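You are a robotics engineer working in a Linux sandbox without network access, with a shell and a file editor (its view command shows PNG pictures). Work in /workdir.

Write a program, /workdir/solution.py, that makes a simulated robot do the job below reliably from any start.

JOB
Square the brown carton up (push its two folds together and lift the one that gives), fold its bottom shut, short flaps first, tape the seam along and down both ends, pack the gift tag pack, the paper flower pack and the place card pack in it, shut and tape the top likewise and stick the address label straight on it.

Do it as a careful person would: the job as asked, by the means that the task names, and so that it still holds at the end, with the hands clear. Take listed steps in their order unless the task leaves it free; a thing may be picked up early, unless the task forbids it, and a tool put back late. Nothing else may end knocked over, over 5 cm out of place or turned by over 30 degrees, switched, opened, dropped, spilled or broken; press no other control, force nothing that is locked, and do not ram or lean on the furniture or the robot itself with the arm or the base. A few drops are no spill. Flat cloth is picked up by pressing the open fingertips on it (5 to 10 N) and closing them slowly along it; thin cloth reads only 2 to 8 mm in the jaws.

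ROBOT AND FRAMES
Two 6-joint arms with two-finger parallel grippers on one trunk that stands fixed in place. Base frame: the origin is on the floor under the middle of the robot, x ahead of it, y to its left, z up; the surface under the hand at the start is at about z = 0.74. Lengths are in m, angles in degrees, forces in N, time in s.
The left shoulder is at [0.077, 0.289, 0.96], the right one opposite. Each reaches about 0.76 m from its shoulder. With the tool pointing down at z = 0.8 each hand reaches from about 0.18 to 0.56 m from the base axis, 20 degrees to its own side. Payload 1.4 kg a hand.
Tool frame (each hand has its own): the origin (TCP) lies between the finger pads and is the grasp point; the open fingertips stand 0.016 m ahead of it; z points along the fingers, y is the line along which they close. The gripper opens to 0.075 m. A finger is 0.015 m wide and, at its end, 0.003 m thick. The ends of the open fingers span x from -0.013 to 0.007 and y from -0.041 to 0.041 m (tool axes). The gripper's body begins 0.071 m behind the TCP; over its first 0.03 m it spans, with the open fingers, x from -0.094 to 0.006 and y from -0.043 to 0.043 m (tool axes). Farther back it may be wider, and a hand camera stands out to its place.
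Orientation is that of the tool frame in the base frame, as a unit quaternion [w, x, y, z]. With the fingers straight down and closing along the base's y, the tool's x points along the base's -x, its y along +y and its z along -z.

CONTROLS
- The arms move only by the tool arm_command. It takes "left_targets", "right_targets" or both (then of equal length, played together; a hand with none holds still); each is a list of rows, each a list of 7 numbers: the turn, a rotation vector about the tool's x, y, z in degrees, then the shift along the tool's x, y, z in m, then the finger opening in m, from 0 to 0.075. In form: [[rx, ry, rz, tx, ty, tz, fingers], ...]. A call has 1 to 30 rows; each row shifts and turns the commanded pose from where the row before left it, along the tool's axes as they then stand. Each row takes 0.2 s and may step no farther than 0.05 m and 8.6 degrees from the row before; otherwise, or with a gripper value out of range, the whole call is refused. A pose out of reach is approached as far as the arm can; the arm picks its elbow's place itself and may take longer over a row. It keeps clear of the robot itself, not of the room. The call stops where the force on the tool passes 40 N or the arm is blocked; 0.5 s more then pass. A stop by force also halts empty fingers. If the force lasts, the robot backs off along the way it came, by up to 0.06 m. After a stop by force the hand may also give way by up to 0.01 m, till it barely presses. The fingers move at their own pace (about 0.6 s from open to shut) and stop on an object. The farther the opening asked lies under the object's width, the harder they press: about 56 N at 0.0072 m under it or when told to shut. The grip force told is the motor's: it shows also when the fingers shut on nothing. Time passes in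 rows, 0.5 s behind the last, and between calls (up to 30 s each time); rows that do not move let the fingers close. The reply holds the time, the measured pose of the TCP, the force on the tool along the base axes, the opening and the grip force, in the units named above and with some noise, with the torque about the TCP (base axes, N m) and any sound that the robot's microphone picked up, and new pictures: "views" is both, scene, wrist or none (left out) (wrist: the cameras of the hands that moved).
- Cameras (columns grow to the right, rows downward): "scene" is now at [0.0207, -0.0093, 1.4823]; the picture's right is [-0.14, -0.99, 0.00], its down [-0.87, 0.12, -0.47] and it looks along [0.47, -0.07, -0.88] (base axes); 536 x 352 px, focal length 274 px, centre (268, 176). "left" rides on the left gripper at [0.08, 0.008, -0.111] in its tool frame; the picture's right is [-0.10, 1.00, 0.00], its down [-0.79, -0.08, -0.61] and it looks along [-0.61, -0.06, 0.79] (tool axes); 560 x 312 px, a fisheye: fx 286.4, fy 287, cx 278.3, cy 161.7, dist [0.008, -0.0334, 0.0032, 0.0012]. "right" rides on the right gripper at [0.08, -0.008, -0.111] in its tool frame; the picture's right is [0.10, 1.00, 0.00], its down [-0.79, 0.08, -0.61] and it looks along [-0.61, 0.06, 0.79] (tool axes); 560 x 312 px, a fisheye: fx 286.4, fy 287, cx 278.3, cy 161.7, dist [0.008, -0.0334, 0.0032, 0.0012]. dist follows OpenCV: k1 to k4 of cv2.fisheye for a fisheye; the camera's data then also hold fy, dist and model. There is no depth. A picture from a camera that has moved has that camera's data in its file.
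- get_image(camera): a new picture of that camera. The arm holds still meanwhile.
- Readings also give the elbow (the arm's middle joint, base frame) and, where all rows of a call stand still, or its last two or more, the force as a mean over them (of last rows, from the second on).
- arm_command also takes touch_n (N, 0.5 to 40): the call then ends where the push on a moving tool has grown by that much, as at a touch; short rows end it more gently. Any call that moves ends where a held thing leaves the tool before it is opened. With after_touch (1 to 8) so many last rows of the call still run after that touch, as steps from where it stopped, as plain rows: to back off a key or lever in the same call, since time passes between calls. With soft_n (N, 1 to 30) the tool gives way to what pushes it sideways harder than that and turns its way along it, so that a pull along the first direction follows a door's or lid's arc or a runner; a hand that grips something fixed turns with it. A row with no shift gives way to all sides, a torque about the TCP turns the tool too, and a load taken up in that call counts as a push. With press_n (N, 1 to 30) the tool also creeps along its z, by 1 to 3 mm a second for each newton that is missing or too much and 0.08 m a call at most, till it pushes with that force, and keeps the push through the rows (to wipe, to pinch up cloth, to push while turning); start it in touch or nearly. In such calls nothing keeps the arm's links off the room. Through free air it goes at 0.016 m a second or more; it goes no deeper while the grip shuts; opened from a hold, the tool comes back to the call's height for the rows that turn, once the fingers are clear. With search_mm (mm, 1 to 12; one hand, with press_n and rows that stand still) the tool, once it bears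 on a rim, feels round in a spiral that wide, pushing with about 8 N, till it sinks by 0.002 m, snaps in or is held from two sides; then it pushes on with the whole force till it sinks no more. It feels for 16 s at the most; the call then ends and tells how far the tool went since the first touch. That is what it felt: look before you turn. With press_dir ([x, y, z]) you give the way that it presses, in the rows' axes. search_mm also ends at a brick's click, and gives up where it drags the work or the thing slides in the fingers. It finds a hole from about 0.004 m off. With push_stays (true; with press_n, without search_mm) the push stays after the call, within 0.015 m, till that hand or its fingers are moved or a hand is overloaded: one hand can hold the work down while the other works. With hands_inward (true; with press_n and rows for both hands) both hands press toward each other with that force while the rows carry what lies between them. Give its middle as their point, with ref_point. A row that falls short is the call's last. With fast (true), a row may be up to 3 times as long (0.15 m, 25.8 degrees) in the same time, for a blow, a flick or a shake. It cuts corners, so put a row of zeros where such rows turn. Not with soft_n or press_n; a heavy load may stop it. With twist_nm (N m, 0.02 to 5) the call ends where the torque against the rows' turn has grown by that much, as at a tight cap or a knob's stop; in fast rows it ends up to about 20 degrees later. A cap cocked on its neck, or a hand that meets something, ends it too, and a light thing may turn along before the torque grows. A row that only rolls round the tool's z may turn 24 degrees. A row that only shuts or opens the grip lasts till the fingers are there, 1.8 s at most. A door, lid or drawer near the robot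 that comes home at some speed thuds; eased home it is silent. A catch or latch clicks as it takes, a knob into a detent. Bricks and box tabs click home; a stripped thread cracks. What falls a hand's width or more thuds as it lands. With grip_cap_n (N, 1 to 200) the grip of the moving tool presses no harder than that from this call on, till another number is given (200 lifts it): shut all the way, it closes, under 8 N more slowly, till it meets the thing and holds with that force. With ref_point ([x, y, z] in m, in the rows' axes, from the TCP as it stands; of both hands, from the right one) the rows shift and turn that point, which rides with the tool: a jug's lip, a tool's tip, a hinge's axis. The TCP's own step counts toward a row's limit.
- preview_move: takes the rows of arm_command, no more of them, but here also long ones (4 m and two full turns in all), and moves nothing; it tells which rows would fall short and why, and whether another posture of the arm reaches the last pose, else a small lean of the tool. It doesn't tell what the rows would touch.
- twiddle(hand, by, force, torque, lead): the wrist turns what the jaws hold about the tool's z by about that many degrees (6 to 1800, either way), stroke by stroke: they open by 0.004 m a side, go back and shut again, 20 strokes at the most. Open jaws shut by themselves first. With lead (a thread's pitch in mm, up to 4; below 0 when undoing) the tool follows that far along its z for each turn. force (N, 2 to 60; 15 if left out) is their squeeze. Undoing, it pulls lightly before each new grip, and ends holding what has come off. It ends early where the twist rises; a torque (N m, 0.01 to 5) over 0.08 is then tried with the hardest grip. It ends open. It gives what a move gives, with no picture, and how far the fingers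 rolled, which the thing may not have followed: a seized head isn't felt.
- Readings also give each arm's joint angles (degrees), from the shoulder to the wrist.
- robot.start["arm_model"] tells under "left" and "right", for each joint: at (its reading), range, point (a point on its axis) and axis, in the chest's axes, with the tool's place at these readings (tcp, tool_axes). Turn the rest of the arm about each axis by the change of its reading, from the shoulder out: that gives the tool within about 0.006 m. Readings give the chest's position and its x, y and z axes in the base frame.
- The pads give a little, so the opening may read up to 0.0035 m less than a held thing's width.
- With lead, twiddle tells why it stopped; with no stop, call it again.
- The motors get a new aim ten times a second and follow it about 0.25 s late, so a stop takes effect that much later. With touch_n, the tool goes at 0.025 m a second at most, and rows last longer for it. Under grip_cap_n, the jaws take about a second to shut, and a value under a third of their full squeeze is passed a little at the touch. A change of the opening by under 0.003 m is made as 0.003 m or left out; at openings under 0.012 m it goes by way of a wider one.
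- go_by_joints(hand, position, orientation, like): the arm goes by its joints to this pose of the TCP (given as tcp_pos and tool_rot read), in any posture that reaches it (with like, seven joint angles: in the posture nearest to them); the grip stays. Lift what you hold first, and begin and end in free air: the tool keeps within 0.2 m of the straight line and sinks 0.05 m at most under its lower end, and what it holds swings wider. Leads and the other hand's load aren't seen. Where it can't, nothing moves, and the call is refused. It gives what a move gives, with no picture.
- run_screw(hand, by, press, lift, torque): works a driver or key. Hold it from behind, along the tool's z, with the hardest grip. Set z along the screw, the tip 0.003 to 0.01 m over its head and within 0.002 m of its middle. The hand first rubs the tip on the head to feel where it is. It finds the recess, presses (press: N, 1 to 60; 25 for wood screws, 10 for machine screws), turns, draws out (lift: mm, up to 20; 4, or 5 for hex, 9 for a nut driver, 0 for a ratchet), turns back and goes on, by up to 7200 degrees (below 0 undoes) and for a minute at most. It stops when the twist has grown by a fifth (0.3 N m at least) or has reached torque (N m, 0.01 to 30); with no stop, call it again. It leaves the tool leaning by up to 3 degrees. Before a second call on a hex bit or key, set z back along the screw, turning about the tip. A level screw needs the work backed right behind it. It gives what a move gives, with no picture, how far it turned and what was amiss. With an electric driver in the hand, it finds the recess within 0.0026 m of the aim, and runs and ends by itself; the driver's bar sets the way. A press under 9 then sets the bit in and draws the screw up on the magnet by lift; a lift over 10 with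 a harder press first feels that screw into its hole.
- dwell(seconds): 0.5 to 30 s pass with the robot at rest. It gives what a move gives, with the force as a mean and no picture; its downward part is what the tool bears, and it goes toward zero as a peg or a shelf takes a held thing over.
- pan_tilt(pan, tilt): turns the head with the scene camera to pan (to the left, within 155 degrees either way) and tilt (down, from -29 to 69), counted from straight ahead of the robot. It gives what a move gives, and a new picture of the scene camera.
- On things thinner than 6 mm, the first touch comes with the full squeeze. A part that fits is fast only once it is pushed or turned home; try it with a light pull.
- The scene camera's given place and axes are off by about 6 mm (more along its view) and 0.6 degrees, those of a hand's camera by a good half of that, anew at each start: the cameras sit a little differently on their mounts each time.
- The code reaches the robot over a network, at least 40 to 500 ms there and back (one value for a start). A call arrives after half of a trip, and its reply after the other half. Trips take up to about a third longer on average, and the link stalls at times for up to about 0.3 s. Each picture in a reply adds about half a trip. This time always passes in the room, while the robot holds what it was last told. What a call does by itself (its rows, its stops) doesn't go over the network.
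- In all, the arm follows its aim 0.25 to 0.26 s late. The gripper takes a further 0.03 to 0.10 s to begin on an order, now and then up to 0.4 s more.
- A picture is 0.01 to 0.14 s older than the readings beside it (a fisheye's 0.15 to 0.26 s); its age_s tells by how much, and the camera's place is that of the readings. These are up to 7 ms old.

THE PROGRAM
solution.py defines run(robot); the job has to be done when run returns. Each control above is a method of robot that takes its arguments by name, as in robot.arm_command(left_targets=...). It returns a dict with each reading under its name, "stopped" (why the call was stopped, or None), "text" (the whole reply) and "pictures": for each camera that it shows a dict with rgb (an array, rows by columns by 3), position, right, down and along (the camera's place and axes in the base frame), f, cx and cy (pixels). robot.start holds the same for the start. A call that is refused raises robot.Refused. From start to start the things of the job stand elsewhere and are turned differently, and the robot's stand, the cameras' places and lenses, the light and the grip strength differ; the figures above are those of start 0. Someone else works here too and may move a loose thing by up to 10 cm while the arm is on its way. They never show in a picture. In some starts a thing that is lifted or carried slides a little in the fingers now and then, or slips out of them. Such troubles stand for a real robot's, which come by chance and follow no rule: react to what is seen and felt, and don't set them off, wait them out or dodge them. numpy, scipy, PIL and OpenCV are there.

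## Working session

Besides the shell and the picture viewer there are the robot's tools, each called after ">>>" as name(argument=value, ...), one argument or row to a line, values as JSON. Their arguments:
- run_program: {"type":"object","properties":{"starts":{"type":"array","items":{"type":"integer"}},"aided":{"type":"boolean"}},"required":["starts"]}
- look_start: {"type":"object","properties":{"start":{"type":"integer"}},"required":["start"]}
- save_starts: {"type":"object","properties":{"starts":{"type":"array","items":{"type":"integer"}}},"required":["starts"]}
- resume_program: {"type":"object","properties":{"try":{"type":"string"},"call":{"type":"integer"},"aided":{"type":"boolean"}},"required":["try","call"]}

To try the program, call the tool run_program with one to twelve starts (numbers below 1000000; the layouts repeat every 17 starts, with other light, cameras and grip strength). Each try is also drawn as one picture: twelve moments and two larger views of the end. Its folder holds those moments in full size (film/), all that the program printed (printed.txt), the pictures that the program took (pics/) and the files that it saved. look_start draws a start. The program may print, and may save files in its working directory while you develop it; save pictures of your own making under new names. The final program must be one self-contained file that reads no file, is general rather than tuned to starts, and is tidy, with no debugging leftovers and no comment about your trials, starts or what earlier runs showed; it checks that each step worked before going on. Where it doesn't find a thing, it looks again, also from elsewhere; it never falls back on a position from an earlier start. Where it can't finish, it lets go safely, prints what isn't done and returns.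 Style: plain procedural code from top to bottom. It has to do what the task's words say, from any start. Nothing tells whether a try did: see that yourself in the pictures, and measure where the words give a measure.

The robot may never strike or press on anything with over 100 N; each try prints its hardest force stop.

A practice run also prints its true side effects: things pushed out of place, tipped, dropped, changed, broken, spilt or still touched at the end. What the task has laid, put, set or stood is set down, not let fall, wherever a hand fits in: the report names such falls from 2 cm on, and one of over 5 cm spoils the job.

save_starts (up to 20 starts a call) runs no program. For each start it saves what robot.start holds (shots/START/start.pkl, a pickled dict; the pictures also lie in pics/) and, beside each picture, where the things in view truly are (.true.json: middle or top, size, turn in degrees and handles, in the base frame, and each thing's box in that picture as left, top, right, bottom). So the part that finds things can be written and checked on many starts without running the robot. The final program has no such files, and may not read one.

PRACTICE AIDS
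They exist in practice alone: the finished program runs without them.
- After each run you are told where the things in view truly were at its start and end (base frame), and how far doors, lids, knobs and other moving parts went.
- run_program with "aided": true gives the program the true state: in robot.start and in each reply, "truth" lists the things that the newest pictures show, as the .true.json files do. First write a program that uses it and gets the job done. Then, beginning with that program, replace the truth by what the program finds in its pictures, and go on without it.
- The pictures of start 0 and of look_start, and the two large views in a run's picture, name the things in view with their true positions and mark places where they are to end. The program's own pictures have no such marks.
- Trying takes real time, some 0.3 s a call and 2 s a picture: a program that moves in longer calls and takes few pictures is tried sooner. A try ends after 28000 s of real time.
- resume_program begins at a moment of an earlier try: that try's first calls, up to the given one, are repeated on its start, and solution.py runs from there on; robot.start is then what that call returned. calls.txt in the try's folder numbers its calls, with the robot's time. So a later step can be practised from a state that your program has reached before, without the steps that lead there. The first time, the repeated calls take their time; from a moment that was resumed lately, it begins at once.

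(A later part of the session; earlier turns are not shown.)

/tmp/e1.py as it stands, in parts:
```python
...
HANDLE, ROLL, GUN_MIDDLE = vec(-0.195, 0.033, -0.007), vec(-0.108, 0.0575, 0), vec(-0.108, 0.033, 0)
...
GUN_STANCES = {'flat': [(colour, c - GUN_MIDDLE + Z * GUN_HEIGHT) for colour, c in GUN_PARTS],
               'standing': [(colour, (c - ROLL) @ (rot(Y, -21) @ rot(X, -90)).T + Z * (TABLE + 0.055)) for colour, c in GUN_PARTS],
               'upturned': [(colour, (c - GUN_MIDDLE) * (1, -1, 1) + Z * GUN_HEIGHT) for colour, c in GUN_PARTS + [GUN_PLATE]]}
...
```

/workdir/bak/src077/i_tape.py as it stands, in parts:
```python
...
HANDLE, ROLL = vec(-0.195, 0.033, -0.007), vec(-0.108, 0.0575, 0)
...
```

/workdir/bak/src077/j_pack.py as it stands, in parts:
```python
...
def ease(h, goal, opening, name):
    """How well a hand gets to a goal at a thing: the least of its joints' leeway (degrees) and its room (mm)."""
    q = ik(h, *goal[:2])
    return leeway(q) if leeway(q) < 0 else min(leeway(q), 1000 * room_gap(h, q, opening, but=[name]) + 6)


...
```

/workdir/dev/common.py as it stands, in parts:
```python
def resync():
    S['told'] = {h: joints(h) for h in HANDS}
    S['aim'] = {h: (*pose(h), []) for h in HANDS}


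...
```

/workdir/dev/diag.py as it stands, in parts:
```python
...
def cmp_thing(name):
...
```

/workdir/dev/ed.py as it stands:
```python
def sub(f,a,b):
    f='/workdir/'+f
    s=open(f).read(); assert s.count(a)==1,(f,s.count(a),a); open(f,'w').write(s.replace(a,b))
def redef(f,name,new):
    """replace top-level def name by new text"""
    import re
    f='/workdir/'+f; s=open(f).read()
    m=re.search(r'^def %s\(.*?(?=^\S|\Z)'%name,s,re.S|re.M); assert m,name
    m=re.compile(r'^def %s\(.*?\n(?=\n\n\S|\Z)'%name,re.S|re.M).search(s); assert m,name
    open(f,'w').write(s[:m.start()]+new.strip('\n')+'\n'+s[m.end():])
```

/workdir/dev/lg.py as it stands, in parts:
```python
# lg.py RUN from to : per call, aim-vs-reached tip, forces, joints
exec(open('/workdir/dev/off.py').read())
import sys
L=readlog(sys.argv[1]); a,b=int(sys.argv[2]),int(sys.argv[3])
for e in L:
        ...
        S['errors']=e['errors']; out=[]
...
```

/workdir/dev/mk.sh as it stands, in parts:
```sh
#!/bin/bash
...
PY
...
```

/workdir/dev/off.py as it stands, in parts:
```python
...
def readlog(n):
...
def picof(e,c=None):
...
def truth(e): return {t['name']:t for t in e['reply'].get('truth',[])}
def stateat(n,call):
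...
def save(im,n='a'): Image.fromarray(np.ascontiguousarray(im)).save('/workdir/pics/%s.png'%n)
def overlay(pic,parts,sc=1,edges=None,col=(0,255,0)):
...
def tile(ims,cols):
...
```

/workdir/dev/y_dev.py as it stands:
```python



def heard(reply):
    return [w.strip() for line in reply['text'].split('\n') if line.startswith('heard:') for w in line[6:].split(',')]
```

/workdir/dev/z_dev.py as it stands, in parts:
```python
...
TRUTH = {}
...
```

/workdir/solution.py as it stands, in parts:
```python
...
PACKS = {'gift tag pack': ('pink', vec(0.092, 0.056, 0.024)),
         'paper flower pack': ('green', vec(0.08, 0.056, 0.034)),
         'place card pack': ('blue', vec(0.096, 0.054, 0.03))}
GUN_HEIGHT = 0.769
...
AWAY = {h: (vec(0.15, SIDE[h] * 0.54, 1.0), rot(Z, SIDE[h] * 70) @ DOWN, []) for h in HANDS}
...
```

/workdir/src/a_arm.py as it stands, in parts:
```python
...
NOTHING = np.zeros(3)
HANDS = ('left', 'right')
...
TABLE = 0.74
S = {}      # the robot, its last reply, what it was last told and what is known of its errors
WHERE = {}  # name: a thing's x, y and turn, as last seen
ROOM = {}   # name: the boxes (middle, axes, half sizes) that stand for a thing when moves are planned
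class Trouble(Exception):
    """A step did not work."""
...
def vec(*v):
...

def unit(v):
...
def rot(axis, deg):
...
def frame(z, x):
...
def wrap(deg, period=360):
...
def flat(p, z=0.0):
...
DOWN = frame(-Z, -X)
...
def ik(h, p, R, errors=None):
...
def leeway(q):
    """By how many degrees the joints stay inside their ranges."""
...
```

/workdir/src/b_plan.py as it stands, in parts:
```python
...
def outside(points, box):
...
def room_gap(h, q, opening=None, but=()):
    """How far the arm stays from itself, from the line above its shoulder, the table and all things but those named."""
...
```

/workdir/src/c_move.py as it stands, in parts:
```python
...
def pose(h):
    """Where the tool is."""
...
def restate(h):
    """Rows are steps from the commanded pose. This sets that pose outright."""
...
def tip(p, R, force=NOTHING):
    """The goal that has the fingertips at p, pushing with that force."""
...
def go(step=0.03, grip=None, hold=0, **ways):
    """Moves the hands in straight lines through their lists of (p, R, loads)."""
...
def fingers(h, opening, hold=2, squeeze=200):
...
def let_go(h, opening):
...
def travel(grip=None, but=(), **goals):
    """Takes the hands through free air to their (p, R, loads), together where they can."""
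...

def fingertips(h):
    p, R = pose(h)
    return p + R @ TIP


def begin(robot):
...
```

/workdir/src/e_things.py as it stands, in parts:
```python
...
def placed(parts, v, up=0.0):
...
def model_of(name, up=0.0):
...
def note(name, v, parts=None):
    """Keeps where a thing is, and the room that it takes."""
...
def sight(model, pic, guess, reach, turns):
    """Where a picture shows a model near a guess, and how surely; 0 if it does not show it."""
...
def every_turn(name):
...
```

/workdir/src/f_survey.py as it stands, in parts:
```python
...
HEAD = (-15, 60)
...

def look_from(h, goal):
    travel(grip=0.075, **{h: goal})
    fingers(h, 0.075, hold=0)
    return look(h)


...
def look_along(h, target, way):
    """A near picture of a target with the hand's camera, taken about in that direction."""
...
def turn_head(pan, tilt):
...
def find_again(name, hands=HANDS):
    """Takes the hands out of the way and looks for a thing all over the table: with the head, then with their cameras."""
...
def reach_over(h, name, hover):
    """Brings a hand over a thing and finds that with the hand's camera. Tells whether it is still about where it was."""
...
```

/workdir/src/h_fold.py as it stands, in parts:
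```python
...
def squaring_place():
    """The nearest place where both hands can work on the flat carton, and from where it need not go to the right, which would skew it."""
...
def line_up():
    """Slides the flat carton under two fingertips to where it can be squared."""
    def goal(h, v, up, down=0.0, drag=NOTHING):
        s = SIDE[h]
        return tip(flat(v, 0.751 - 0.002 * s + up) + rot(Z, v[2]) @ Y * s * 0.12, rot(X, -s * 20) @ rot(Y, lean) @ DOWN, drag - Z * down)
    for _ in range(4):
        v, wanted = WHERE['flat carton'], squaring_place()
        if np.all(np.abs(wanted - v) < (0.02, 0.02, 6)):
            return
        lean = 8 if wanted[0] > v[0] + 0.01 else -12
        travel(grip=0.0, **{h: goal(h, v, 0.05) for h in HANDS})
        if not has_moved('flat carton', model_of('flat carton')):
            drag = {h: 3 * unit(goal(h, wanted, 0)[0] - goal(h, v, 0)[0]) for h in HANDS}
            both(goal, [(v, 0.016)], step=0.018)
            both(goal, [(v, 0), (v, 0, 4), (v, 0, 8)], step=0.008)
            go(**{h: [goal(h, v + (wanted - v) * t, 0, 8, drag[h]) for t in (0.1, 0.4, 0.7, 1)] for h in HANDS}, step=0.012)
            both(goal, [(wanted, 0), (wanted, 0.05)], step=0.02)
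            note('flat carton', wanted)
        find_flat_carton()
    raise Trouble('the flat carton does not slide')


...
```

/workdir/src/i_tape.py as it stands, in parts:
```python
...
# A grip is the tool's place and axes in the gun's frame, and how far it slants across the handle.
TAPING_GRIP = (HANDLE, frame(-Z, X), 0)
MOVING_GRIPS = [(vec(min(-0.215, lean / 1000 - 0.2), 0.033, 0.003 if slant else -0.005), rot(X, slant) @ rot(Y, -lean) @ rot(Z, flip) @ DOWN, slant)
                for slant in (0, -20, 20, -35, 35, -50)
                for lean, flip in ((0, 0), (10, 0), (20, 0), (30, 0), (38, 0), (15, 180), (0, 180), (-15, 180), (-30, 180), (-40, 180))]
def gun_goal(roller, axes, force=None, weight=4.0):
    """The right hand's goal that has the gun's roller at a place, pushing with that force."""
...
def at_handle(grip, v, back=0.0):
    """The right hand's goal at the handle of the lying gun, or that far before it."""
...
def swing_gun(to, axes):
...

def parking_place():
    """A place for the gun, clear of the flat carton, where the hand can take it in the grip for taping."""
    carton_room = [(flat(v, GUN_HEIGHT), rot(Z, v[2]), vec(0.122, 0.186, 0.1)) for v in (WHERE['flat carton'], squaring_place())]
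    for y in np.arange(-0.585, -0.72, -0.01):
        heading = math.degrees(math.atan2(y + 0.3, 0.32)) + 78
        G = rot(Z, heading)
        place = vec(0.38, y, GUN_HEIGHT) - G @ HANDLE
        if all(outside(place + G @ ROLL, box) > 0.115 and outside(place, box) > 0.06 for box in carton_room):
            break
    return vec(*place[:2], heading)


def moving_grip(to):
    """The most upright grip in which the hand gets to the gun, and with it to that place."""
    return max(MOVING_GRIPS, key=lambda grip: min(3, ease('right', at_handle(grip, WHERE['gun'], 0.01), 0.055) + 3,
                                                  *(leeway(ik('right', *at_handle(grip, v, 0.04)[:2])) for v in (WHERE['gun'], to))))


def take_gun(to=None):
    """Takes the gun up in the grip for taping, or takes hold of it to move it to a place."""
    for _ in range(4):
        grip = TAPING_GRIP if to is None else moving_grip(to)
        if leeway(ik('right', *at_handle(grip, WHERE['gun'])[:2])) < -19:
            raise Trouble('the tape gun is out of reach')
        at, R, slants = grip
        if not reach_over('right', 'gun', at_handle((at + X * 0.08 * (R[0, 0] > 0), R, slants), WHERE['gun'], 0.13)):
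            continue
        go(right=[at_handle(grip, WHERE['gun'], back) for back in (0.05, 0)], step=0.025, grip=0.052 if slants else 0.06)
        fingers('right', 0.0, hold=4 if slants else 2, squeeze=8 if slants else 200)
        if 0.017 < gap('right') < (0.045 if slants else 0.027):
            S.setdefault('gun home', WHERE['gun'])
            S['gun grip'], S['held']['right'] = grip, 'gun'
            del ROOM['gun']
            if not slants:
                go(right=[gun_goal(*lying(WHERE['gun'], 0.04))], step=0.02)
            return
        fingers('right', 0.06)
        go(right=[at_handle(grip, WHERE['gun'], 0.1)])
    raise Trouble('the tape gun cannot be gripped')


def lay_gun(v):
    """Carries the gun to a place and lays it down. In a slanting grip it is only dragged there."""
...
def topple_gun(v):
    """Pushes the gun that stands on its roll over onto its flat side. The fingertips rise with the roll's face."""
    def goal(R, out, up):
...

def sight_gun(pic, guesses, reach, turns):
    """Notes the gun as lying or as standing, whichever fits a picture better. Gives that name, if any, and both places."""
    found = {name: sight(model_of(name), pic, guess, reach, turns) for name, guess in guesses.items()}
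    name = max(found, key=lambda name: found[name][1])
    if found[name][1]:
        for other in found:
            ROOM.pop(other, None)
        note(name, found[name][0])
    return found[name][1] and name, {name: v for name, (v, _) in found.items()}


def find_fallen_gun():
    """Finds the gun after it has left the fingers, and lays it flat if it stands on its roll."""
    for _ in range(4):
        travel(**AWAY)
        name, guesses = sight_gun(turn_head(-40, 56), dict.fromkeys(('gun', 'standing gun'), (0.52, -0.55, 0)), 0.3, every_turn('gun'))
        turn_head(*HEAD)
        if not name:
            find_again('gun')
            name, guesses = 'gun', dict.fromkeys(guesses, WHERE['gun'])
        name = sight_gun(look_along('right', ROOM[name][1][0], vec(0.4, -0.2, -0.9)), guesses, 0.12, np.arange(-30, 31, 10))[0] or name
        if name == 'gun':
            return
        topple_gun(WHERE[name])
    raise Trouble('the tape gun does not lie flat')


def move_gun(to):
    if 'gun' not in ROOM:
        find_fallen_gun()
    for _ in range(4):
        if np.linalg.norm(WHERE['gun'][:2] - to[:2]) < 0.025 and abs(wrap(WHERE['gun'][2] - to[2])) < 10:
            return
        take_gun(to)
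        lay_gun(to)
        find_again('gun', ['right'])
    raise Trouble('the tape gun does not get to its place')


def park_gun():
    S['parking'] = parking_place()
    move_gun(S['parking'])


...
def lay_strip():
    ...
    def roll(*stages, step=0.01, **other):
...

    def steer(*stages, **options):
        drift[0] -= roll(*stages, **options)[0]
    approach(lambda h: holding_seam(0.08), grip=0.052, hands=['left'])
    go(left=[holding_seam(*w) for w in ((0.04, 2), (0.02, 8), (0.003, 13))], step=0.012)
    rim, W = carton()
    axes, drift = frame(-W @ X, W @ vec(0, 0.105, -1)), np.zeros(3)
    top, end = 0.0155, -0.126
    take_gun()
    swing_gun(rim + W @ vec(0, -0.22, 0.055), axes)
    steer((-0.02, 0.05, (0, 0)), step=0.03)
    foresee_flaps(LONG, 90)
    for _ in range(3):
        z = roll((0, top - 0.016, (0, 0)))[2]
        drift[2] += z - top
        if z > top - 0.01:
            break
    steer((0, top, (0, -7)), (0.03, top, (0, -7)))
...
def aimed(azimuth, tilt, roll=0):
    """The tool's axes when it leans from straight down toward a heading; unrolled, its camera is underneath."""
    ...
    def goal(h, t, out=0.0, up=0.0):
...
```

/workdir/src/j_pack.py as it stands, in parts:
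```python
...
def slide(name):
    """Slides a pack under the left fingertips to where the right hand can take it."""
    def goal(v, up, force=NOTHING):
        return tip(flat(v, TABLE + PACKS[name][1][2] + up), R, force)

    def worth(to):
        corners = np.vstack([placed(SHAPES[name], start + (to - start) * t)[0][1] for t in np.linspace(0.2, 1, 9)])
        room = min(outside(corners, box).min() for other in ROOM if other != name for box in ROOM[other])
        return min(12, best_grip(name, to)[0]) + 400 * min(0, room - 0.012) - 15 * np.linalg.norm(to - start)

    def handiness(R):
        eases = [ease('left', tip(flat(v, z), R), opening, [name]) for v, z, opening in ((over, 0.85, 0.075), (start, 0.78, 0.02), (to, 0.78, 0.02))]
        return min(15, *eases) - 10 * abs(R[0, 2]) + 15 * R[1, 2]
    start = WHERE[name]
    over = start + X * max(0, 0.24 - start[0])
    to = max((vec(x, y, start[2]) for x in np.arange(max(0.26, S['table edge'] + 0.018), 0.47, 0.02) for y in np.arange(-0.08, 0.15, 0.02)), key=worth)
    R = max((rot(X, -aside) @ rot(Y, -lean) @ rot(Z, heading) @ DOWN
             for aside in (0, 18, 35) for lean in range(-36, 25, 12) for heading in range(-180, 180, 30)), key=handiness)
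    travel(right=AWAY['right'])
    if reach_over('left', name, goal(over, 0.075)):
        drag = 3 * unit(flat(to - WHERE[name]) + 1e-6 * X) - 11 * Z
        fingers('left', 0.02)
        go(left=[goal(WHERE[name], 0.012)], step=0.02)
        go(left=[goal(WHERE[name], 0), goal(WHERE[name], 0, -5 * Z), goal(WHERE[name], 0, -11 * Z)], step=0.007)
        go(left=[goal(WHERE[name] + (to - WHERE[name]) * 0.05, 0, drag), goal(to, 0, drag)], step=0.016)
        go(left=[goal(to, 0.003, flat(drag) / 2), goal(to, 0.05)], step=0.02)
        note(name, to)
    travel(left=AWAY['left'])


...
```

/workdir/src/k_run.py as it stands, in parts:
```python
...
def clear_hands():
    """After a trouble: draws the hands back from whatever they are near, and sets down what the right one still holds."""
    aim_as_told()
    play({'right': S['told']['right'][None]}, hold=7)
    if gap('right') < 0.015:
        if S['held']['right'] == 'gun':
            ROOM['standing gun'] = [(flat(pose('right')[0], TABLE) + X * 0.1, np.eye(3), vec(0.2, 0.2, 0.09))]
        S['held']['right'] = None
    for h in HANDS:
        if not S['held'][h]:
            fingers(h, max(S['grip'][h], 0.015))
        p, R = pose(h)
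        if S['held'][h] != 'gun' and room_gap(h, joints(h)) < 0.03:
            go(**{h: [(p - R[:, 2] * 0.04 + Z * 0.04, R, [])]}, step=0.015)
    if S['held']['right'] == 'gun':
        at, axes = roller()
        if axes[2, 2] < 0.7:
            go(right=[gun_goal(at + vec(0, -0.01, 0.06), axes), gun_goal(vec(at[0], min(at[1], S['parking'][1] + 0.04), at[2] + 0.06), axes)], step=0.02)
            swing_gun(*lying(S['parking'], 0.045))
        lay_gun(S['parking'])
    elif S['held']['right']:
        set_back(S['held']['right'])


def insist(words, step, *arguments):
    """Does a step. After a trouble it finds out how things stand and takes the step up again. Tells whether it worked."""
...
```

```bash
cd /workdir && cat > /tmp/e2.py <<'EOF'
exec(open('/workdir/dev/ed.py').read())
import re
f='src/i_tape.py'
sub(f, """TAPING_GRIP = (HANDLE, frame(-Z, X), 0)
""", """TAPING_GRIP = (HANDLE, frame(-Z, X), 0)
ROLLING_GRIP = (vec(-0.215, 0.033, -0.005), rot(Y, -38) @ DOWN, 0)
""")
redef(f,'parking_place','''
def parking_place():
    """A place for the gun, clear of the carton while that is flat, where the hand can take it in the grip for taping."""
    places = (WHERE['flat carton'], squaring_place()) if 'flat carton' in ROOM else ()
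    carton_room = [(flat(v, GUN_HEIGHT), rot(Z, v[2]), vec(0.122, 0.186, 0.1)) for v in places]
    for y in np.arange(-0.585, -0.72, -0.01):
        heading = math.degrees(math.atan2(y + 0.3, 0.32)) + 78
        G = rot(Z, heading)
        place = vec(0.38, y, GUN_HEIGHT) - G @ HANDLE
        if all(outside(place + G @ ROLL, box) > 0.115 and outside(place, box) > 0.06 for box in carton_room):
            break
    return vec(*(place + G @ GUN_MIDDLE)[:2], heading)
''')
redef(f,'moving_grip','''
def grip_ease(grip, *places):
    """How well the hand gets to the gun in a grip, and with it to these places; 3 is enough."""
    leeways = [leeway(ik('right', *at_handle(grip, v, 0.04)[:2])) for v in (WHERE['gun'], *places)]
    return min(3, ease('right', at_handle(grip, WHERE['gun'], 0.01), 0.055) + 3, *leeways)
''')
sub(f,'''def take_gun(to=None):
    """Takes the gun up in the grip for taping, or takes hold of it to move it to a place."""
    for _ in range(4):
        grip = TAPING_GRIP if to is None else moving_grip(to)
''','''def take_gun(grips, *places):
    """Takes the gun up in the first of these grips that serves for these places. In a slanting one it only takes hold of it."""
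    for _ in range(4):
        grip = max(grips, key=lambda grip: grip_ease(grip, *places))
''')
redef(f,'sight_gun','''
def stand_gun_up():
    """Rolls the upturned gun over in the hand and stands it on its roll."""
    carry_gun(parking_place())
    take_gun([ROLLING_GRIP])
    axes = rot(Z, -40) @ rot(Y, 35) @ rot(X, 103)
    place = vec(0.48, -0.56, TABLE + 0.058) - axes @ (GUN_MIDDLE + GUN_MIDDLE - ROLL)
    swing_gun(place + Z * 0.025, axes)
    go(right=[gun_goal(place, axes)], step=0.008)
    let_go('right', 0.06)
    p, R = pose('right')
    go(right=[(p - R[:, 2] * 0.06, R, []), (p - R[:, 2] * 0.07 + Z * 0.06, R, [])], step=0.012)
    ROOM['gun'] = [(vec(0.45, -0.55, TABLE), np.eye(3), vec(0.12, 0.12, 0.11))]


def drag_gun(to):
    """Slides the gun a part of the way to a place, under the fingertips."""
    def handiness(R):
        q = np.array([ik('right', *tip(p, R)[:2]) for p in (start + Z * 0.05, start, end)])
        return min(20, 5 * leeway(q), 1000 * room_gap('right', q, 0.0, ['gun']).min()) - 10 * R[2, 2]
    S.setdefault('gun home', WHERE['gun'])
    start, way = flat(WHERE['gun'], GUN_HEIGHT + 0.027), flat(to - WHERE['gun'])
    end = start + unit(way) * min(0.12, np.linalg.norm(way))
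    R = max((aimed(azimuth, tilt) for tilt in (0, 15, 30, 45) for azimuth in range(-90, 31, 15)), key=handiness)
    travel(grip=0.0, right=tip(start + Z * 0.05, R))
    drag('right', R, start, end)
    note('gun', WHERE['gun'] + end - start)


def sight_gun(pic, seen, reach, turns):
    """Adds what a picture shows to the place and the score of each stance, and notes the gun in the best one."""
    for stance, (guess, score) in seen.items():
        v, sure = sight(lambda v: placed(GUN_STANCES[stance], v), pic, guess, reach, turns)
        seen[stance] = (v if sure else guess, score + sure)
    S['gun stance'] = max(seen, key=lambda stance: seen[stance][1])
    note('gun', seen[S['gun stance']][0])
    return seen[S['gun stance']][1] > 0
''')
redef(f,'find_fallen_gun','''
def find_fallen_gun():
    travel(**AWAY)
    seen = dict.fromkeys(GUN_STANCES, (vec(0.48, -0.55, 0), 0))
    found = sight_gun(turn_head(-40, 56), seen, 0.3, every_turn('gun'))
    turn_head(*HEAD)
    if not found:
        find_again('gun')
        seen = dict.fromkeys(GUN_STANCES, (WHERE['gun'], 0))
    sight_gun(look_along('right', flat(WHERE['gun'], GUN_HEIGHT), vec(0.4, -0.2, -0.9)), seen, 0.08, np.arange(-30, 31, 7.5))


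def right_gun():
    """Finds the gun wherever it has fallen, brings its handle within reach and turns it the right way up."""
    for _ in range(9):
        find_fallen_gun()
        v, parking = WHERE['gun'], parking_place()
        if S['gun stance'] == 'standing':
            topple_gun(v)
        elif np.linalg.norm(v[:2] - parking[:2]) > 0.05 and max(grip_ease(grip) for grip in MOVING_GRIPS if not grip[2]) < 0:
            drag_gun(parking)
        elif S['gun stance'] == 'upturned':
            stand_gun_up()
        else:
            return
    raise Trouble('the tape gun does not get the right way up')
''')
redef(f,'move_gun','''
def carry_gun(to):
    for _ in range(5):
        if np.linalg.norm(WHERE['gun'][:2] - to[:2]) < 0.025 and abs(wrap(WHERE['gun'][2] - to[2])) < 10:
            return
        take_gun(MOVING_GRIPS, to)
        lay_gun(to)
        find_again('gun', ['right'])
    raise Trouble('the tape gun does not get to its place')


def move_gun(to):
    if S['attempt']:
        right_gun()
    carry_gun(to)
''')
sub(f,"""    take_gun()
    swing_gun(rim""","""    S['parking'] = parking_place()
    take_gun([TAPING_GRIP])
    swing_gun(rim""")
sub('src/k_run.py',"ROOM['standing gun'] =","ROOM['gun'] =")
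sub('src/c_move.py','''def fingertips(h):''','''def drag(h, R, start, end):
    """Slides a thing over the table under the fingertips, which press on a point of its top."""
    pull = 3 * unit(end - start + 1e-6 * X)
    go(**{h: [tip(start + Z * 0.012, R)]}, step=0.02)
    go(**{h: [tip(start, R, -Z * down) for down in (0, 5, 11)]}, step=0.007)
    go(**{h: [tip(start + (end - start) * t, R, pull - Z * 11) for t in (0.05, 1)]}, step=0.016)
    go(**{h: [tip(end + Z * 0.003, R, pull / 2), tip(end + Z * 0.05, R)]}, step=0.02)


def fingertips(h):''')
f='src/j_pack.py'
sub(f,'''    def goal(v, up, force=NOTHING):
        return tip(flat(v, TABLE + PACKS[name][1][2] + up), R, force)

    def worth''','''    def worth''')
sub(f,'''    start = WHERE[name]
    over =''','''    start, top = WHERE[name], TABLE + PACKS[name][1][2]
    over =''')
sub(f,'''    if reach_over('left', name, goal(over, 0.075)):
        drag = 3 * unit(flat(to - WHERE[name]) + 1e-6 * X) - 11 * Z
        fingers('left', 0.02)
        go(left=[goal(WHERE[name], 0.012)], step=0.02)
        go(left=[goal(WHERE[name], 0), goal(WHERE[name], 0, -5 * Z), goal(WHERE[name], 0, -11 * Z)], step=0.007)
        go(left=[goal(WHERE[name] + (to - WHERE[name]) * 0.05, 0, drag), goal(to, 0, drag)], step=0.016)
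        go(left=[goal(to, 0.003, flat(drag) / 2), goal(to, 0.05)], step=0.02)
''','''    if reach_over('left', name, tip(flat(over, top + 0.075), R)):
        fingers('left', 0.02)
        drag('left', R, flat(WHERE[name], top), flat(to, top))
''')
f='src/h_fold.py'
sub(f,"drag=NOTHING):","pull=NOTHING):"); sub(f,"DOWN, drag - Z * down)","DOWN, pull - Z * down)")
sub(f,"            drag = {h: 3","            pull = {h: 3"); sub(f,"0, 8, drag[h])","0, 8, pull[h])")
EOF
python3 /tmp/e2.py && cat > dev/x8.py <<'EOF'


def conv(v):
    return np.r_[(flat(v) + rot(Z, v[2]) @ GUN_MIDDLE)[:2], v[2]]


_ffg = find_fallen_gun


def find_fallen_gun():
    _ffg()
    t = TRUTH['blue tape gun']
    print('\n#%d fallen' % S['robot'].n, t['centre'], t['yaw'], end=' ')
    cmp_thing('gun')
    print('   ease', round(max(grip_ease(g) for g in MOVING_GRIPS if not g[2]), 1), S['sounds']); S['sounds'].clear()


def retry():
    if not S.get('again'):
        S['again'] = True
        raise Trouble('slipped')
    park_gun()


def run(robot):
    begin(robot); resync()
    for h in HANDS[::-1]: restate(h)
    S['gun stance'] = 'flat'
    S['parking'], S['gun home'], WHERE['gun'] = conv(S['parking']), conv(S['gun home']), conv(WHERE['gun'])
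    insist('park', retry)
    t = TRUTH['blue tape gun']; print(t['centre'], t['yaw'], t['tilt'])
    WHERE.pop('carton', None)
    insist('away', withdraw)
EOF
python3 dev/lg.py 090_start66 372 379; python3 dev/lg.py 090_start62 185 190; grep -n "left the tool" runs/090_start66/calls.txt runs/090_start62/calls.txt | cut -c1-200; sed -n 372,378p runs/090_start66/calls.txt | cut -c1-150
```

```text
372 roll:1492 l tip [ 0.424 -0.1    0.806] d[ 1 -3  3] r1 F[2 6 0] g0.0000 q[49 85 14] | r tip [ 0.454 -0.388  0.96 ] d[-1  4 -6] r3 F[ 1 -8  0] g0.0220 q[  4 158 -69] ['rip', 'snap', 'rip']
373 roll:1492 l tip [ 0.424 -0.1    0.806] d[ 1 -3  3] r1 F[ 3  6 -1] g0.0000 q[49 85 14] | r tip [ 0.454 -0.387  1.012] d[-1  5 -3] r3 F[ 1 -7 -8] g0.0220 q[-10 153 -50] ['rip', 'snap', 'rip']
374 roll:1492 l tip [ 0.422 -0.067  0.862] d[ 1 -1 -1] r0 F[ 0  0 -2] g0.0000 q[40 86 24] | r tip [ 0.459 -0.501  1.095] d[ 1 -5 17] r4 F[-1  2 -1] g0.0000 q[ -5 131 -38] ['snap', 'thud']
377 clear_hands:1921 r tip [ 0.459 -0.501  1.096] d[0 0 0] r0 F[-1  1  0] g0.0000 q[ -5 131 -38] 
378 fingers:387 l tip [ 0.422 -0.067  0.862] d[0 0 0] r0 F[0 0 0] g0.0149 q[40 86 24] 
379 fingers:387 r tip [ 0.46  -0.501  1.096] d[0 0 1] r0 F[0 0 0] g0.0149 q[ -5 131 -38] 
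185 take_gun:1395 r tip [ 0.381 -0.623  0.787] d[ 1 -1  1] r0 F[ 0  1 -6] g0.0218 q[47 78 53] 
186 swing_gun:1358 r tip [ 0.477 -0.456  1.171] d[ 2 -4 19] r4 F[-1  3 -2] g0.0000 q[-13 120 -23] 
189 clear_hands:1921 r tip [ 0.477 -0.456  1.171] d[0 0 0] r0 F[0 1 0] g0.0000 q[-13 120 -22] 
190 fingers:387 l tip [ 0.431 -0.114  0.914] d[0 0 0] r0 F[0 0 0] g0.0520 q[38 75 28] 
372 765.2 s arm_command
373 767.3 s arm_command
374 769.4 s arm_command
375 770.3 s go_by_joints
376 771.1 s go_by_joints
377 773.4 s arm_command
378 774.8 s arm_command
```

```bash
cd /workdir && cat > /tmp/u6.py <<'EOF'
exec(open('/workdir/dev/off.py').read())
def travel(**k): 
    if 'right' in k: print('travel',k['right'][0].round(3),k['right'][1][:,2].round(2),round(leeway(ik('right',*k['right'][:2])),1),round(room_gap('right',ik('right',*k['right'][:2]),0.0),3))
def drag(h,R,a,b): print('drag',a,b,[round(leeway(ik(h,*tip(p,R)[:2]))) for p in (a,b)])
for r,n,st,v in (('090_start66',390,'upturned',vec(0.4,-0.72,-178)),('090_start62',203,'flat',vec(0.64,-0.51,127))):
    stateat(r,n); S['gun stance']=st; ROOM.pop('standing gun',None); note('gun',v)
    p=parking_place(); print(r,p,ROOM['beyond'][2][0],WHERE['carton'][:3])
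    for k in range(3):
        print(' ease',max(grip_ease(g) for g in MOVING_GRIPS if not g[2]),max(grip_ease(g) for g in MOVING_GRIPS),'with place',[(round(grip_ease(g,p),1),g[2],g[1][:,2].round(2),g[1][0,0]>0) for g in [max(MOVING_GRIPS,key=lambda g:grip_ease(g,p))]])
        drag_gun(p)
EOF
python3 /tmp/u6.py; dev/mk.sh x8.py 090_start66 376
```

```text
090_start66 [ 0.4501 -0.5335 36.3109] [ 0.4  -0.87  1.  ] [ 0.4244 -0.2164  1.3515]
 ease -26.964977991956783 3 with place [(np.float64(-22.3), 20, array([-0.26,  0.33, -0.91]), np.True_)]
travel [ 0.4   -0.709  0.857] [ 0.   -0.71 -0.71] 50.1 0.031
drag [ 0.4   -0.72   0.796] [ 0.4311 -0.6041  0.796 ] [53, 46]
 ease 3 3 with place [(3, 0, array([-0.5 ,  0.  , -0.87]), np.True_)]
travel [ 0.431 -0.604  0.862] [ 0.  0. -1.] 3.9 0.048
drag [ 0.4311 -0.6041  0.796 ] [ 0.4501 -0.5335  0.796 ] [15, 20]
 ease 3 3 with place [(3, 0, array([-0.5 ,  0.  , -0.87]), np.True_)]
travel [ 0.45  -0.533  0.862] [ 0.  0. -1.] 10.4 0.048
drag [ 0.4501 -0.5335  0.796 ] [ 0.4501 -0.5335  0.796 ] [20, 20]
090_start62 [ 0.4501 -0.5335 36.3109] [ 0.4    -1.0525  1.    ] [ 0.4365 -0.18    3.8556]
 ease -68.97910009048192 -23.562635160585735 with place [(np.float64(-23.6), -50, array([-0.64, -0.59, -0.49]), np.True_)]
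travel [ 0.634 -0.5    0.857] [ 0.35 -0.61 -0.71] 16.5 0.049
drag [ 0.64  -0.51   0.796] [ 0.5209 -0.5247  0.796 ] [22, 58]
 ease -2.873932035019161 3 with place [(3, -20, array([-0.5 , -0.3 , -0.81]), np.True_)]
travel [ 0.521 -0.521  0.861] [ 0.   -0.26 -0.97] 8.2 0.05
drag [ 0.5209 -0.5247  0.796 ] [ 0.4501 -0.5335  0.796 ] [18, 39]
 ease 3 3 with place [(3, 0, array([-0.5 ,  0.  , -0.87]), np.True_)]
travel [ 0.45  -0.533  0.862] [ 0.  0. -1.] 15.1 0.05
drag [ 0.4501 -0.5335  0.796 ] [ 0.4501 -0.5335  0.796 ] [25, 25]
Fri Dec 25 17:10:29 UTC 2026
```

>>> resume_program(
  try="090_start66",
  call=376,
  aided=true,
)

```text
start 66: the program ran to its end; ended at 1174 s after 174 calls; force stops 1, the hardest at 40 N; side effects: none; picture: runs/091_start66/film.png
truly, at the start (base frame, m): brown carton middle [0.317, -0.05, 0.742], turned -90.0 degrees; gift tag pack middle [0.215, 0.121, 0.752], turned 43.0 degrees; brown carton inside top [0.277, -0.05, 0.818], turned -90.0 degrees; paper flower pack middle [0.201, 0.261, 0.757], turned -1.0 degrees; place card pack middle [0.339, 0.147, 0.755], turned 9.0 degrees; address label middle [0.444, 0.2, 0.815], turned -90.0 degrees; brown carton left bottom flap middle [0.237, -0.015, 0.748], turned to 0.0 degrees (shut 90.0, open 0.0); brown carton front bottom flap middle [0.233, -0.05, 0.742], turned to 0.0 degrees (shut 90.0, open 0.0); brown carton left wall middle [0.317, -0.015, 0.748], turned to 2.0 degrees (shut 90.0, open 0.0); label feeder middle [0.477, 0.2, 0.777], turned -90.0 degrees; brown carton left top flap middle [0.397, -0.015, 0.748], turned to 0.0 degrees (shut 90.0, open 0.0); brown carton front top flap middle [0.401, -0.05, 0.742], turned to 0.0 degrees (shut 90.0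, open 0.0); brown carton back bottom flap middle [0.233, -0.2, 0.751], turned to 0.0 degrees (shut 90.0, open 0.0); brown carton back wall middle [0.317, -0.2, 0.751], turned to 178.0 degrees (shut 90.0, open 0.0); brown carton back top flap middle [0.401, -0.2, 0.751], turned to 0.0 degrees (shut 90.0, open 0.0); blue tape gun middle [0.357, -0.415, 0.769], turned 0.0 degrees
truly, at the end (base frame, m): brown carton middle [0.333, -0.18, 0.787], turned 82.0 degrees; address label middle [0.444, 0.2, 0.815], turned -90.0 degrees; brown carton left wall middle [0.393, -0.299, 0.787], turned to 88.0 degrees (shut 90.0, open 0.0); brown carton left top flap middle [0.398, -0.261, 0.829], turned to 90.3 degrees (shut 90.0, open 0.0); brown carton front top flap middle [0.371, -0.186, 0.833], turned to 90.3 degrees (shut 90.0, open 0.0)
truly, parts that move: brown carton left bottom flap turns from 90 (shut) to 0 (open) degrees: 0 at the start, 0 to 152.8 on the way, 89.7 at the end; brown carton front bottom flap turns from 90 (shut) to 0 (open) degrees: 0 at the start, -24.9 to 90.4 on the way, 90 at the end; brown carton left wall turns from 90 (shut) to 0 (open) degrees: 2 at the start, 2 to 135 on the way, 88 at the end; brown carton left top flap turns from 90 (shut) to 0 (open) degrees: 0 at the start, -53.3 to 151.8 on the way, 90.3 at the end; brown carton front top flap turns from 90 (shut) to 0 (open) degrees: 0 at the start, -25.8 to 90.4 on the way, 90.3 at the end; brown carton back bottom flap turns from 90 (shut) to 0 (open) degrees: 0 at the start, -33.6 to 90.3 on the way, 90 at the end; brown carton back wall turns from 90 (shut) to 0 (open) degrees: 178 at the start, 45 to 178 on the way, 92 at the end; brown carton back top flap turns from 90 (shut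) to 0 (open) degrees: 0 at the start, -35.3 to 90.4 on the way, 90.3 at the end
Trouble in park: slipped
   at #378 t773 [('retry', 2157)]
#386 insist (8, 0.69) [ 5 -5] 0 sh-2 [ 43 -22   1]

#392 fallen [0.432, -0.7, 0.767] 180.0 upturned 176 #392 gun err [  3 -11] 0.6 [0.74 0.41] [   0.402   -0.728 -179.436]
   ease -31.2 ['rip', 'rip', 'rip', 'rip', 'rip', 'rip', 'rip', 'snap', 'rip', 'rip', 'snap', 'rip', 'snap', 'thud']

#403 fallen [0.44, -0.63, 0.767] -177.0 upturned 176 #403 gun err [  1 -10] 1.0 [0.76 0.4 ] [   0.409   -0.658 -176.027]
   ease -4.9 []

#414 fallen [0.479, -0.528, 0.767] -178.0 upturned 176 #414 gun err [ 1 -9] 1.1 [0.72 0.46] [   0.448   -0.555 -176.891]
   ease 3 []

#442 fallen [0.468, -0.525, 0.827] -54.0 standing 90 #442 gun err [-49  32] 174.6 [0.32 0.01] [  0.438  -0.52  120.622]
   ease 0.8 []

#451 fallen [0.487, -0.512, 0.827] -88.0 standing 90 #451 gun err [ 7 39] -114.8 [0.33 0.09] [  0.495  -0.506 157.222]
   ease -32.5 []

#460 fallen [0.525, -0.405, 0.789] -101.0 standing 90 #460 gun err [-105  145] -109.2 [0.09 0.08] [  0.414  -0.293 149.838]
   ease 3 []

#469 fallen [0.525, -0.405, 0.789] -101.0 flat 90 #469 gun err [  7 226] -159.6 [0.17 0.04] [ 0.526 -0.212 99.354]
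   ease -1.0 []

#480 fallen [0.536, -0.395, 0.789] -96.0 flat 90 #480 gun err [ 49 -45] 21.2 [0.2  0.05] [  0.582  -0.473 -74.844]
   ease 3 []
flat 90 #485 gun err [-29 210] -153.6 [0.36 0.29] [   0.512   -0.215 -247.572]
Trouble in park: stopped in row 7 (right hand): the force on the tool passed its limit at 40 N (the readings are from after the stop); the commanded pose is now the measured one
   at #494 t1032 [('retry', 2158), ('park_gun', 1533), ('move_gun', 1528), ('carry_gun', 1519)]

#509 fallen [0.543, -0.392, 0.789] -94.0 flat 90 #509 gun err [ 65 -32] 24.3 [0.18 0.06] [  0.605  -0.456 -69.67 ]
   ease -1.2 []

#520 fallen [0.606, -0.39, 0.789] -64.0 standing 90 #520 gun err [35 -6] 10.9 [0.24 0.03] [  0.655  -0.425 -53.12 ]
   ease -4.3 []

#529 fallen [0.606, -0.39, 0.789] -64.0 standing 90 #529 gun err [35 -6] 11.2 [0.02 0.01] [  0.655  -0.426 -52.834]
   ease -4.6 []
Trouble in park: no place for the hand to look from
   at #535 t1145 [('retry', 2158), ('park_gun', 1533), ('move_gun', 1527), ('right_gun', 1502)]
Trouble in park: no place for the hand to look from
   at #546 t1168 [('retry', 2158), ('park_gun', 1533), ('move_gun', 1527), ('right_gun', 1502)]
[0.603, -0.373, 0.789] -40.0 90
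#550 away
```

```bash
cd /workdir && cat > /tmp/s2.py <<'EOF'
exec(open('/workdir/dev/off.py').read())
import sys
r=sys.argv[1]; a,b=int(sys.argv[2]),int(sys.argv[3]); cams=sys.argv[4].split(',') if len(sys.argv)>4 else ('scene','left','right')
L=readlog(r); ims=[]
for e in L:
    if a<=e['n']<=b:
        t=truth(e).get('blue tape gun')
        tg=[t.split(':')[0] for t in e['tags'] if t.split(':')[0] not in ('call','play','go','both','look','look_from')][:3]
        if e['pics'] and list(e['pics'])[0] in cams and e['kw'].get('pan')!=-15 and 'watch' not in tg:
            stateat(r,e['n']); pic=picof(e)
            im=overlay(pic,model_of('gun')(WHERE['gun']),1)
            if pic['camera']=='scene': im=cv2.resize(im[20:195,170:450],None,fx=2,fy=2,interpolation=cv2.INTER_CUBIC)
            cv2.putText(im,str(e['n']),(5,20),0,0.7,(255,0,0),2); ims.append(im)
            print(e['n'],pic['camera'],tg[:2],S['gun stance'],WHERE['gun'].round(3),t and (t['centre'],t['yaw'],t['tilt']))
save(tile(ims[:9],3))
EOF
python3 dev/lg.py 091_start66 415 452 | cut -c1-150; python3 /tmp/s2.py 091_start66 420 465
```

```text
415 travel:419 r tip [ 0.497 -0.551  0.88 ] d[ 90 -18   3] r64 F[-5  3  0] g0.0750 q[39 74 44] 
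416 fingers:387 r tip [ 0.498 -0.552  0.88 ] d[0 0 0] r0 F[-3  2 -1] g0.0750 q[39 74 44] 
418 take_gun:1411 r tip [ 0.581 -0.545  0.751] d[1 1 1] r0 F[-5  4  2] g0.0601 q[66 55 35] 
419 fingers:387 r tip [ 0.581 -0.545  0.751] d[1 1 1] r0 F[1 1 1] g0.0217 q[66 55 35] 
420 take_gun:1418 r tip [ 0.58  -0.549  0.79 ] d[ 0 -3  0] r1 F[ 7 -3 -6] g0.0217 q[62 53 40] 
421 lay_gun:1431 r tip [ 0.343 -0.608  0.791] d[-2  3  1] r1 F[-4  4 -3] g0.0217 q[47 80 64] 
422 lay_gun:1432 r tip [ 0.343 -0.61   0.753] d[-2  1  3] r1 F[ 2 -2  3] g0.0217 q[51 82 57] 
423 fingers:387 r tip [ 0.344 -0.61   0.751] d[-1  1  1] r1 F[-2  0  0] g0.0598 q[51 82 57] 
424 lay_gun:1435 r tip [ 0.345 -0.611  0.839] d[-1 -1 -1] r0 F[ 2 -3 -1] g0.0598 q[44 74 72] 
425 travel:419 r tip [ 0.15  -0.54   0.984] d[-196   71  144] r78 F[ 0 -2  0] g0.0598 q[ 6 93 82] 
427 travel:419 r tip [ 0.367 -0.58   0.882] d[ 217  -40 -102] r110 F[-3  4 -1] g0.0747 q[32 85 63] 
428 fingers:387 r tip [ 0.367 -0.58   0.882] d[-2  1  1] r0 F[-1  2  0] g0.0747 q[32 85 63] 
430 take_gun:1411 r tip [ 0.371 -0.581  0.75 ] d[-1  1 -2] r0 F[-1  1  1] g0.0598 q[45 96 39] 
431 fingers:387 r tip [ 0.372 -0.582  0.749] d[-1  0 -2] r0 F[ 0 -2  0] g0.0217 q[45 96 38] 
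432 take_gun:1418 r tip [ 0.372 -0.578  0.788] d[-1  4 -4] r1 F[ 1  0 -5] g0.0217 q[41 93 46] 
433 swing_gun:1380 r tip [ 0.439 -0.509  0.904] d[0 1 2] r2 F[-1  0 -2] g0.0217 q[ 36 132 -48] 
434 stand_gun_up:1457 r tip [ 0.438 -0.509  0.878] d[-1  1  2] r1 F[ 0  1 -3] g0.0217 q[ 41 131 -54] 
435 fingers:387 r tip [ 0.438 -0.509  0.885] d[0 1 9] r5 F[1 1 0] g0.0598 q[ 41 131 -56] 
436 stand_gun_up:1460 r tip [ 0.371 -0.523  0.954] d[ 0  1 -3] r0 F[ 1  0 -2] g0.0598 q[ 21 134 -25] 
437 travel:419 l tip [0.149 0.54  0.982] d[-1  0 -2] r0 F[0 0 0] g0.0747 q[ 6 94 83] | r tip [ 0.15  -0.537  0.982] d[-221  -14   26] r88 F[ 1 -1 -1] 
440 travel:419 r tip [ 0.398 -0.526  0.896] d[248  14 -88] r17 F[-5  4  0] g0.0747 q[41 68 73] 
441 fingers:387 r tip [ 0.398 -0.526  0.896] d[-4  0 -1] r0 F[-1  2  0] g0.0747 q[41 67 73] 
443 travel:419 r tip [ 0.384 -0.55   0.869] d[-19 -25 -28] r108 F[ 1 -4 -1] g0.0000 q[ 29 101  45] 
444 topple_gun:1446 r tip [ 0.391 -0.546  0.807] d[-2  0 -1] r0 F[-1  1  1] g0.0000 q[ 35 106  31] 
445 topple_gun:1447 r tip [ 0.435 -0.519  0.907] d[-1  2 -3] r0 F[ 0  0 -1] g0.0000 q[25 98 40] 
446 travel:419 l tip [0.149 0.54  0.982] d[-1  0 -2] r0 F[ 0 -1  0] g0.0747 q[ 6 94 83] | r tip [ 0.149 -0.538  0.982] d[-287  -17   72] r110 F[-1  1 
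449 travel:419 r tip [ 0.431 -0.567  0.864] d[ 281  -27 -120] r109 F[-4  5 -1] g0.0747 q[48 61 73] 
450 fingers:387 r tip [ 0.431 -0.567  0.864] d[ 0  1 -1] r0 F[-1  2  0] g0.0747 q[48 61 73] 
452 travel:419 r tip [ 0.468 -0.566  0.869] d[37  2  4] r25 F[-2  3  2] g0.0000 q[39 84 40] 
426 scene ['find_again', 'carry_gun'] upturned [ 0.448 -0.525 35.073] ([0.426, -0.559, 0.767], 37.0, 176)
429 right ['reach_over', 'reach_over'] upturned [ 0.453 -0.527 34.131] ([0.426, -0.559, 0.767], 37.0, 176)
438 scene ['turn_head', 'find_fallen_gun'] standing [  0.438  -0.52  120.622] ([0.461, -0.539, 0.827], -24.0, 90)
442 right ['look_along', 'find_fallen_gun'] standing [  0.438  -0.52  120.622] ([0.468, -0.525, 0.827], -54.0, 90)
447 scene ['turn_head', 'find_fallen_gun'] standing [  0.495  -0.506 157.222] ([0.487, -0.512, 0.827], -88.0, 90)
451 right ['look_along', 'find_fallen_gun'] standing [  0.495  -0.506 157.222] ([0.487, -0.512, 0.827], -88.0, 90)
456 scene ['turn_head', 'find_fallen_gun'] standing [  0.414  -0.293 149.838] ([0.525, -0.405, 0.789], -101.0, 90)
460 right ['look_along', 'find_fallen_gun'] standing [  0.414  -0.293 149.838] ([0.525, -0.405, 0.789], -101.0, 90)
465 scene ['turn_head', 'find_fallen_gun'] flat [ 0.526 -0.212 99.354] ([0.525, -0.405, 0.789], -101.0, 90)
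```

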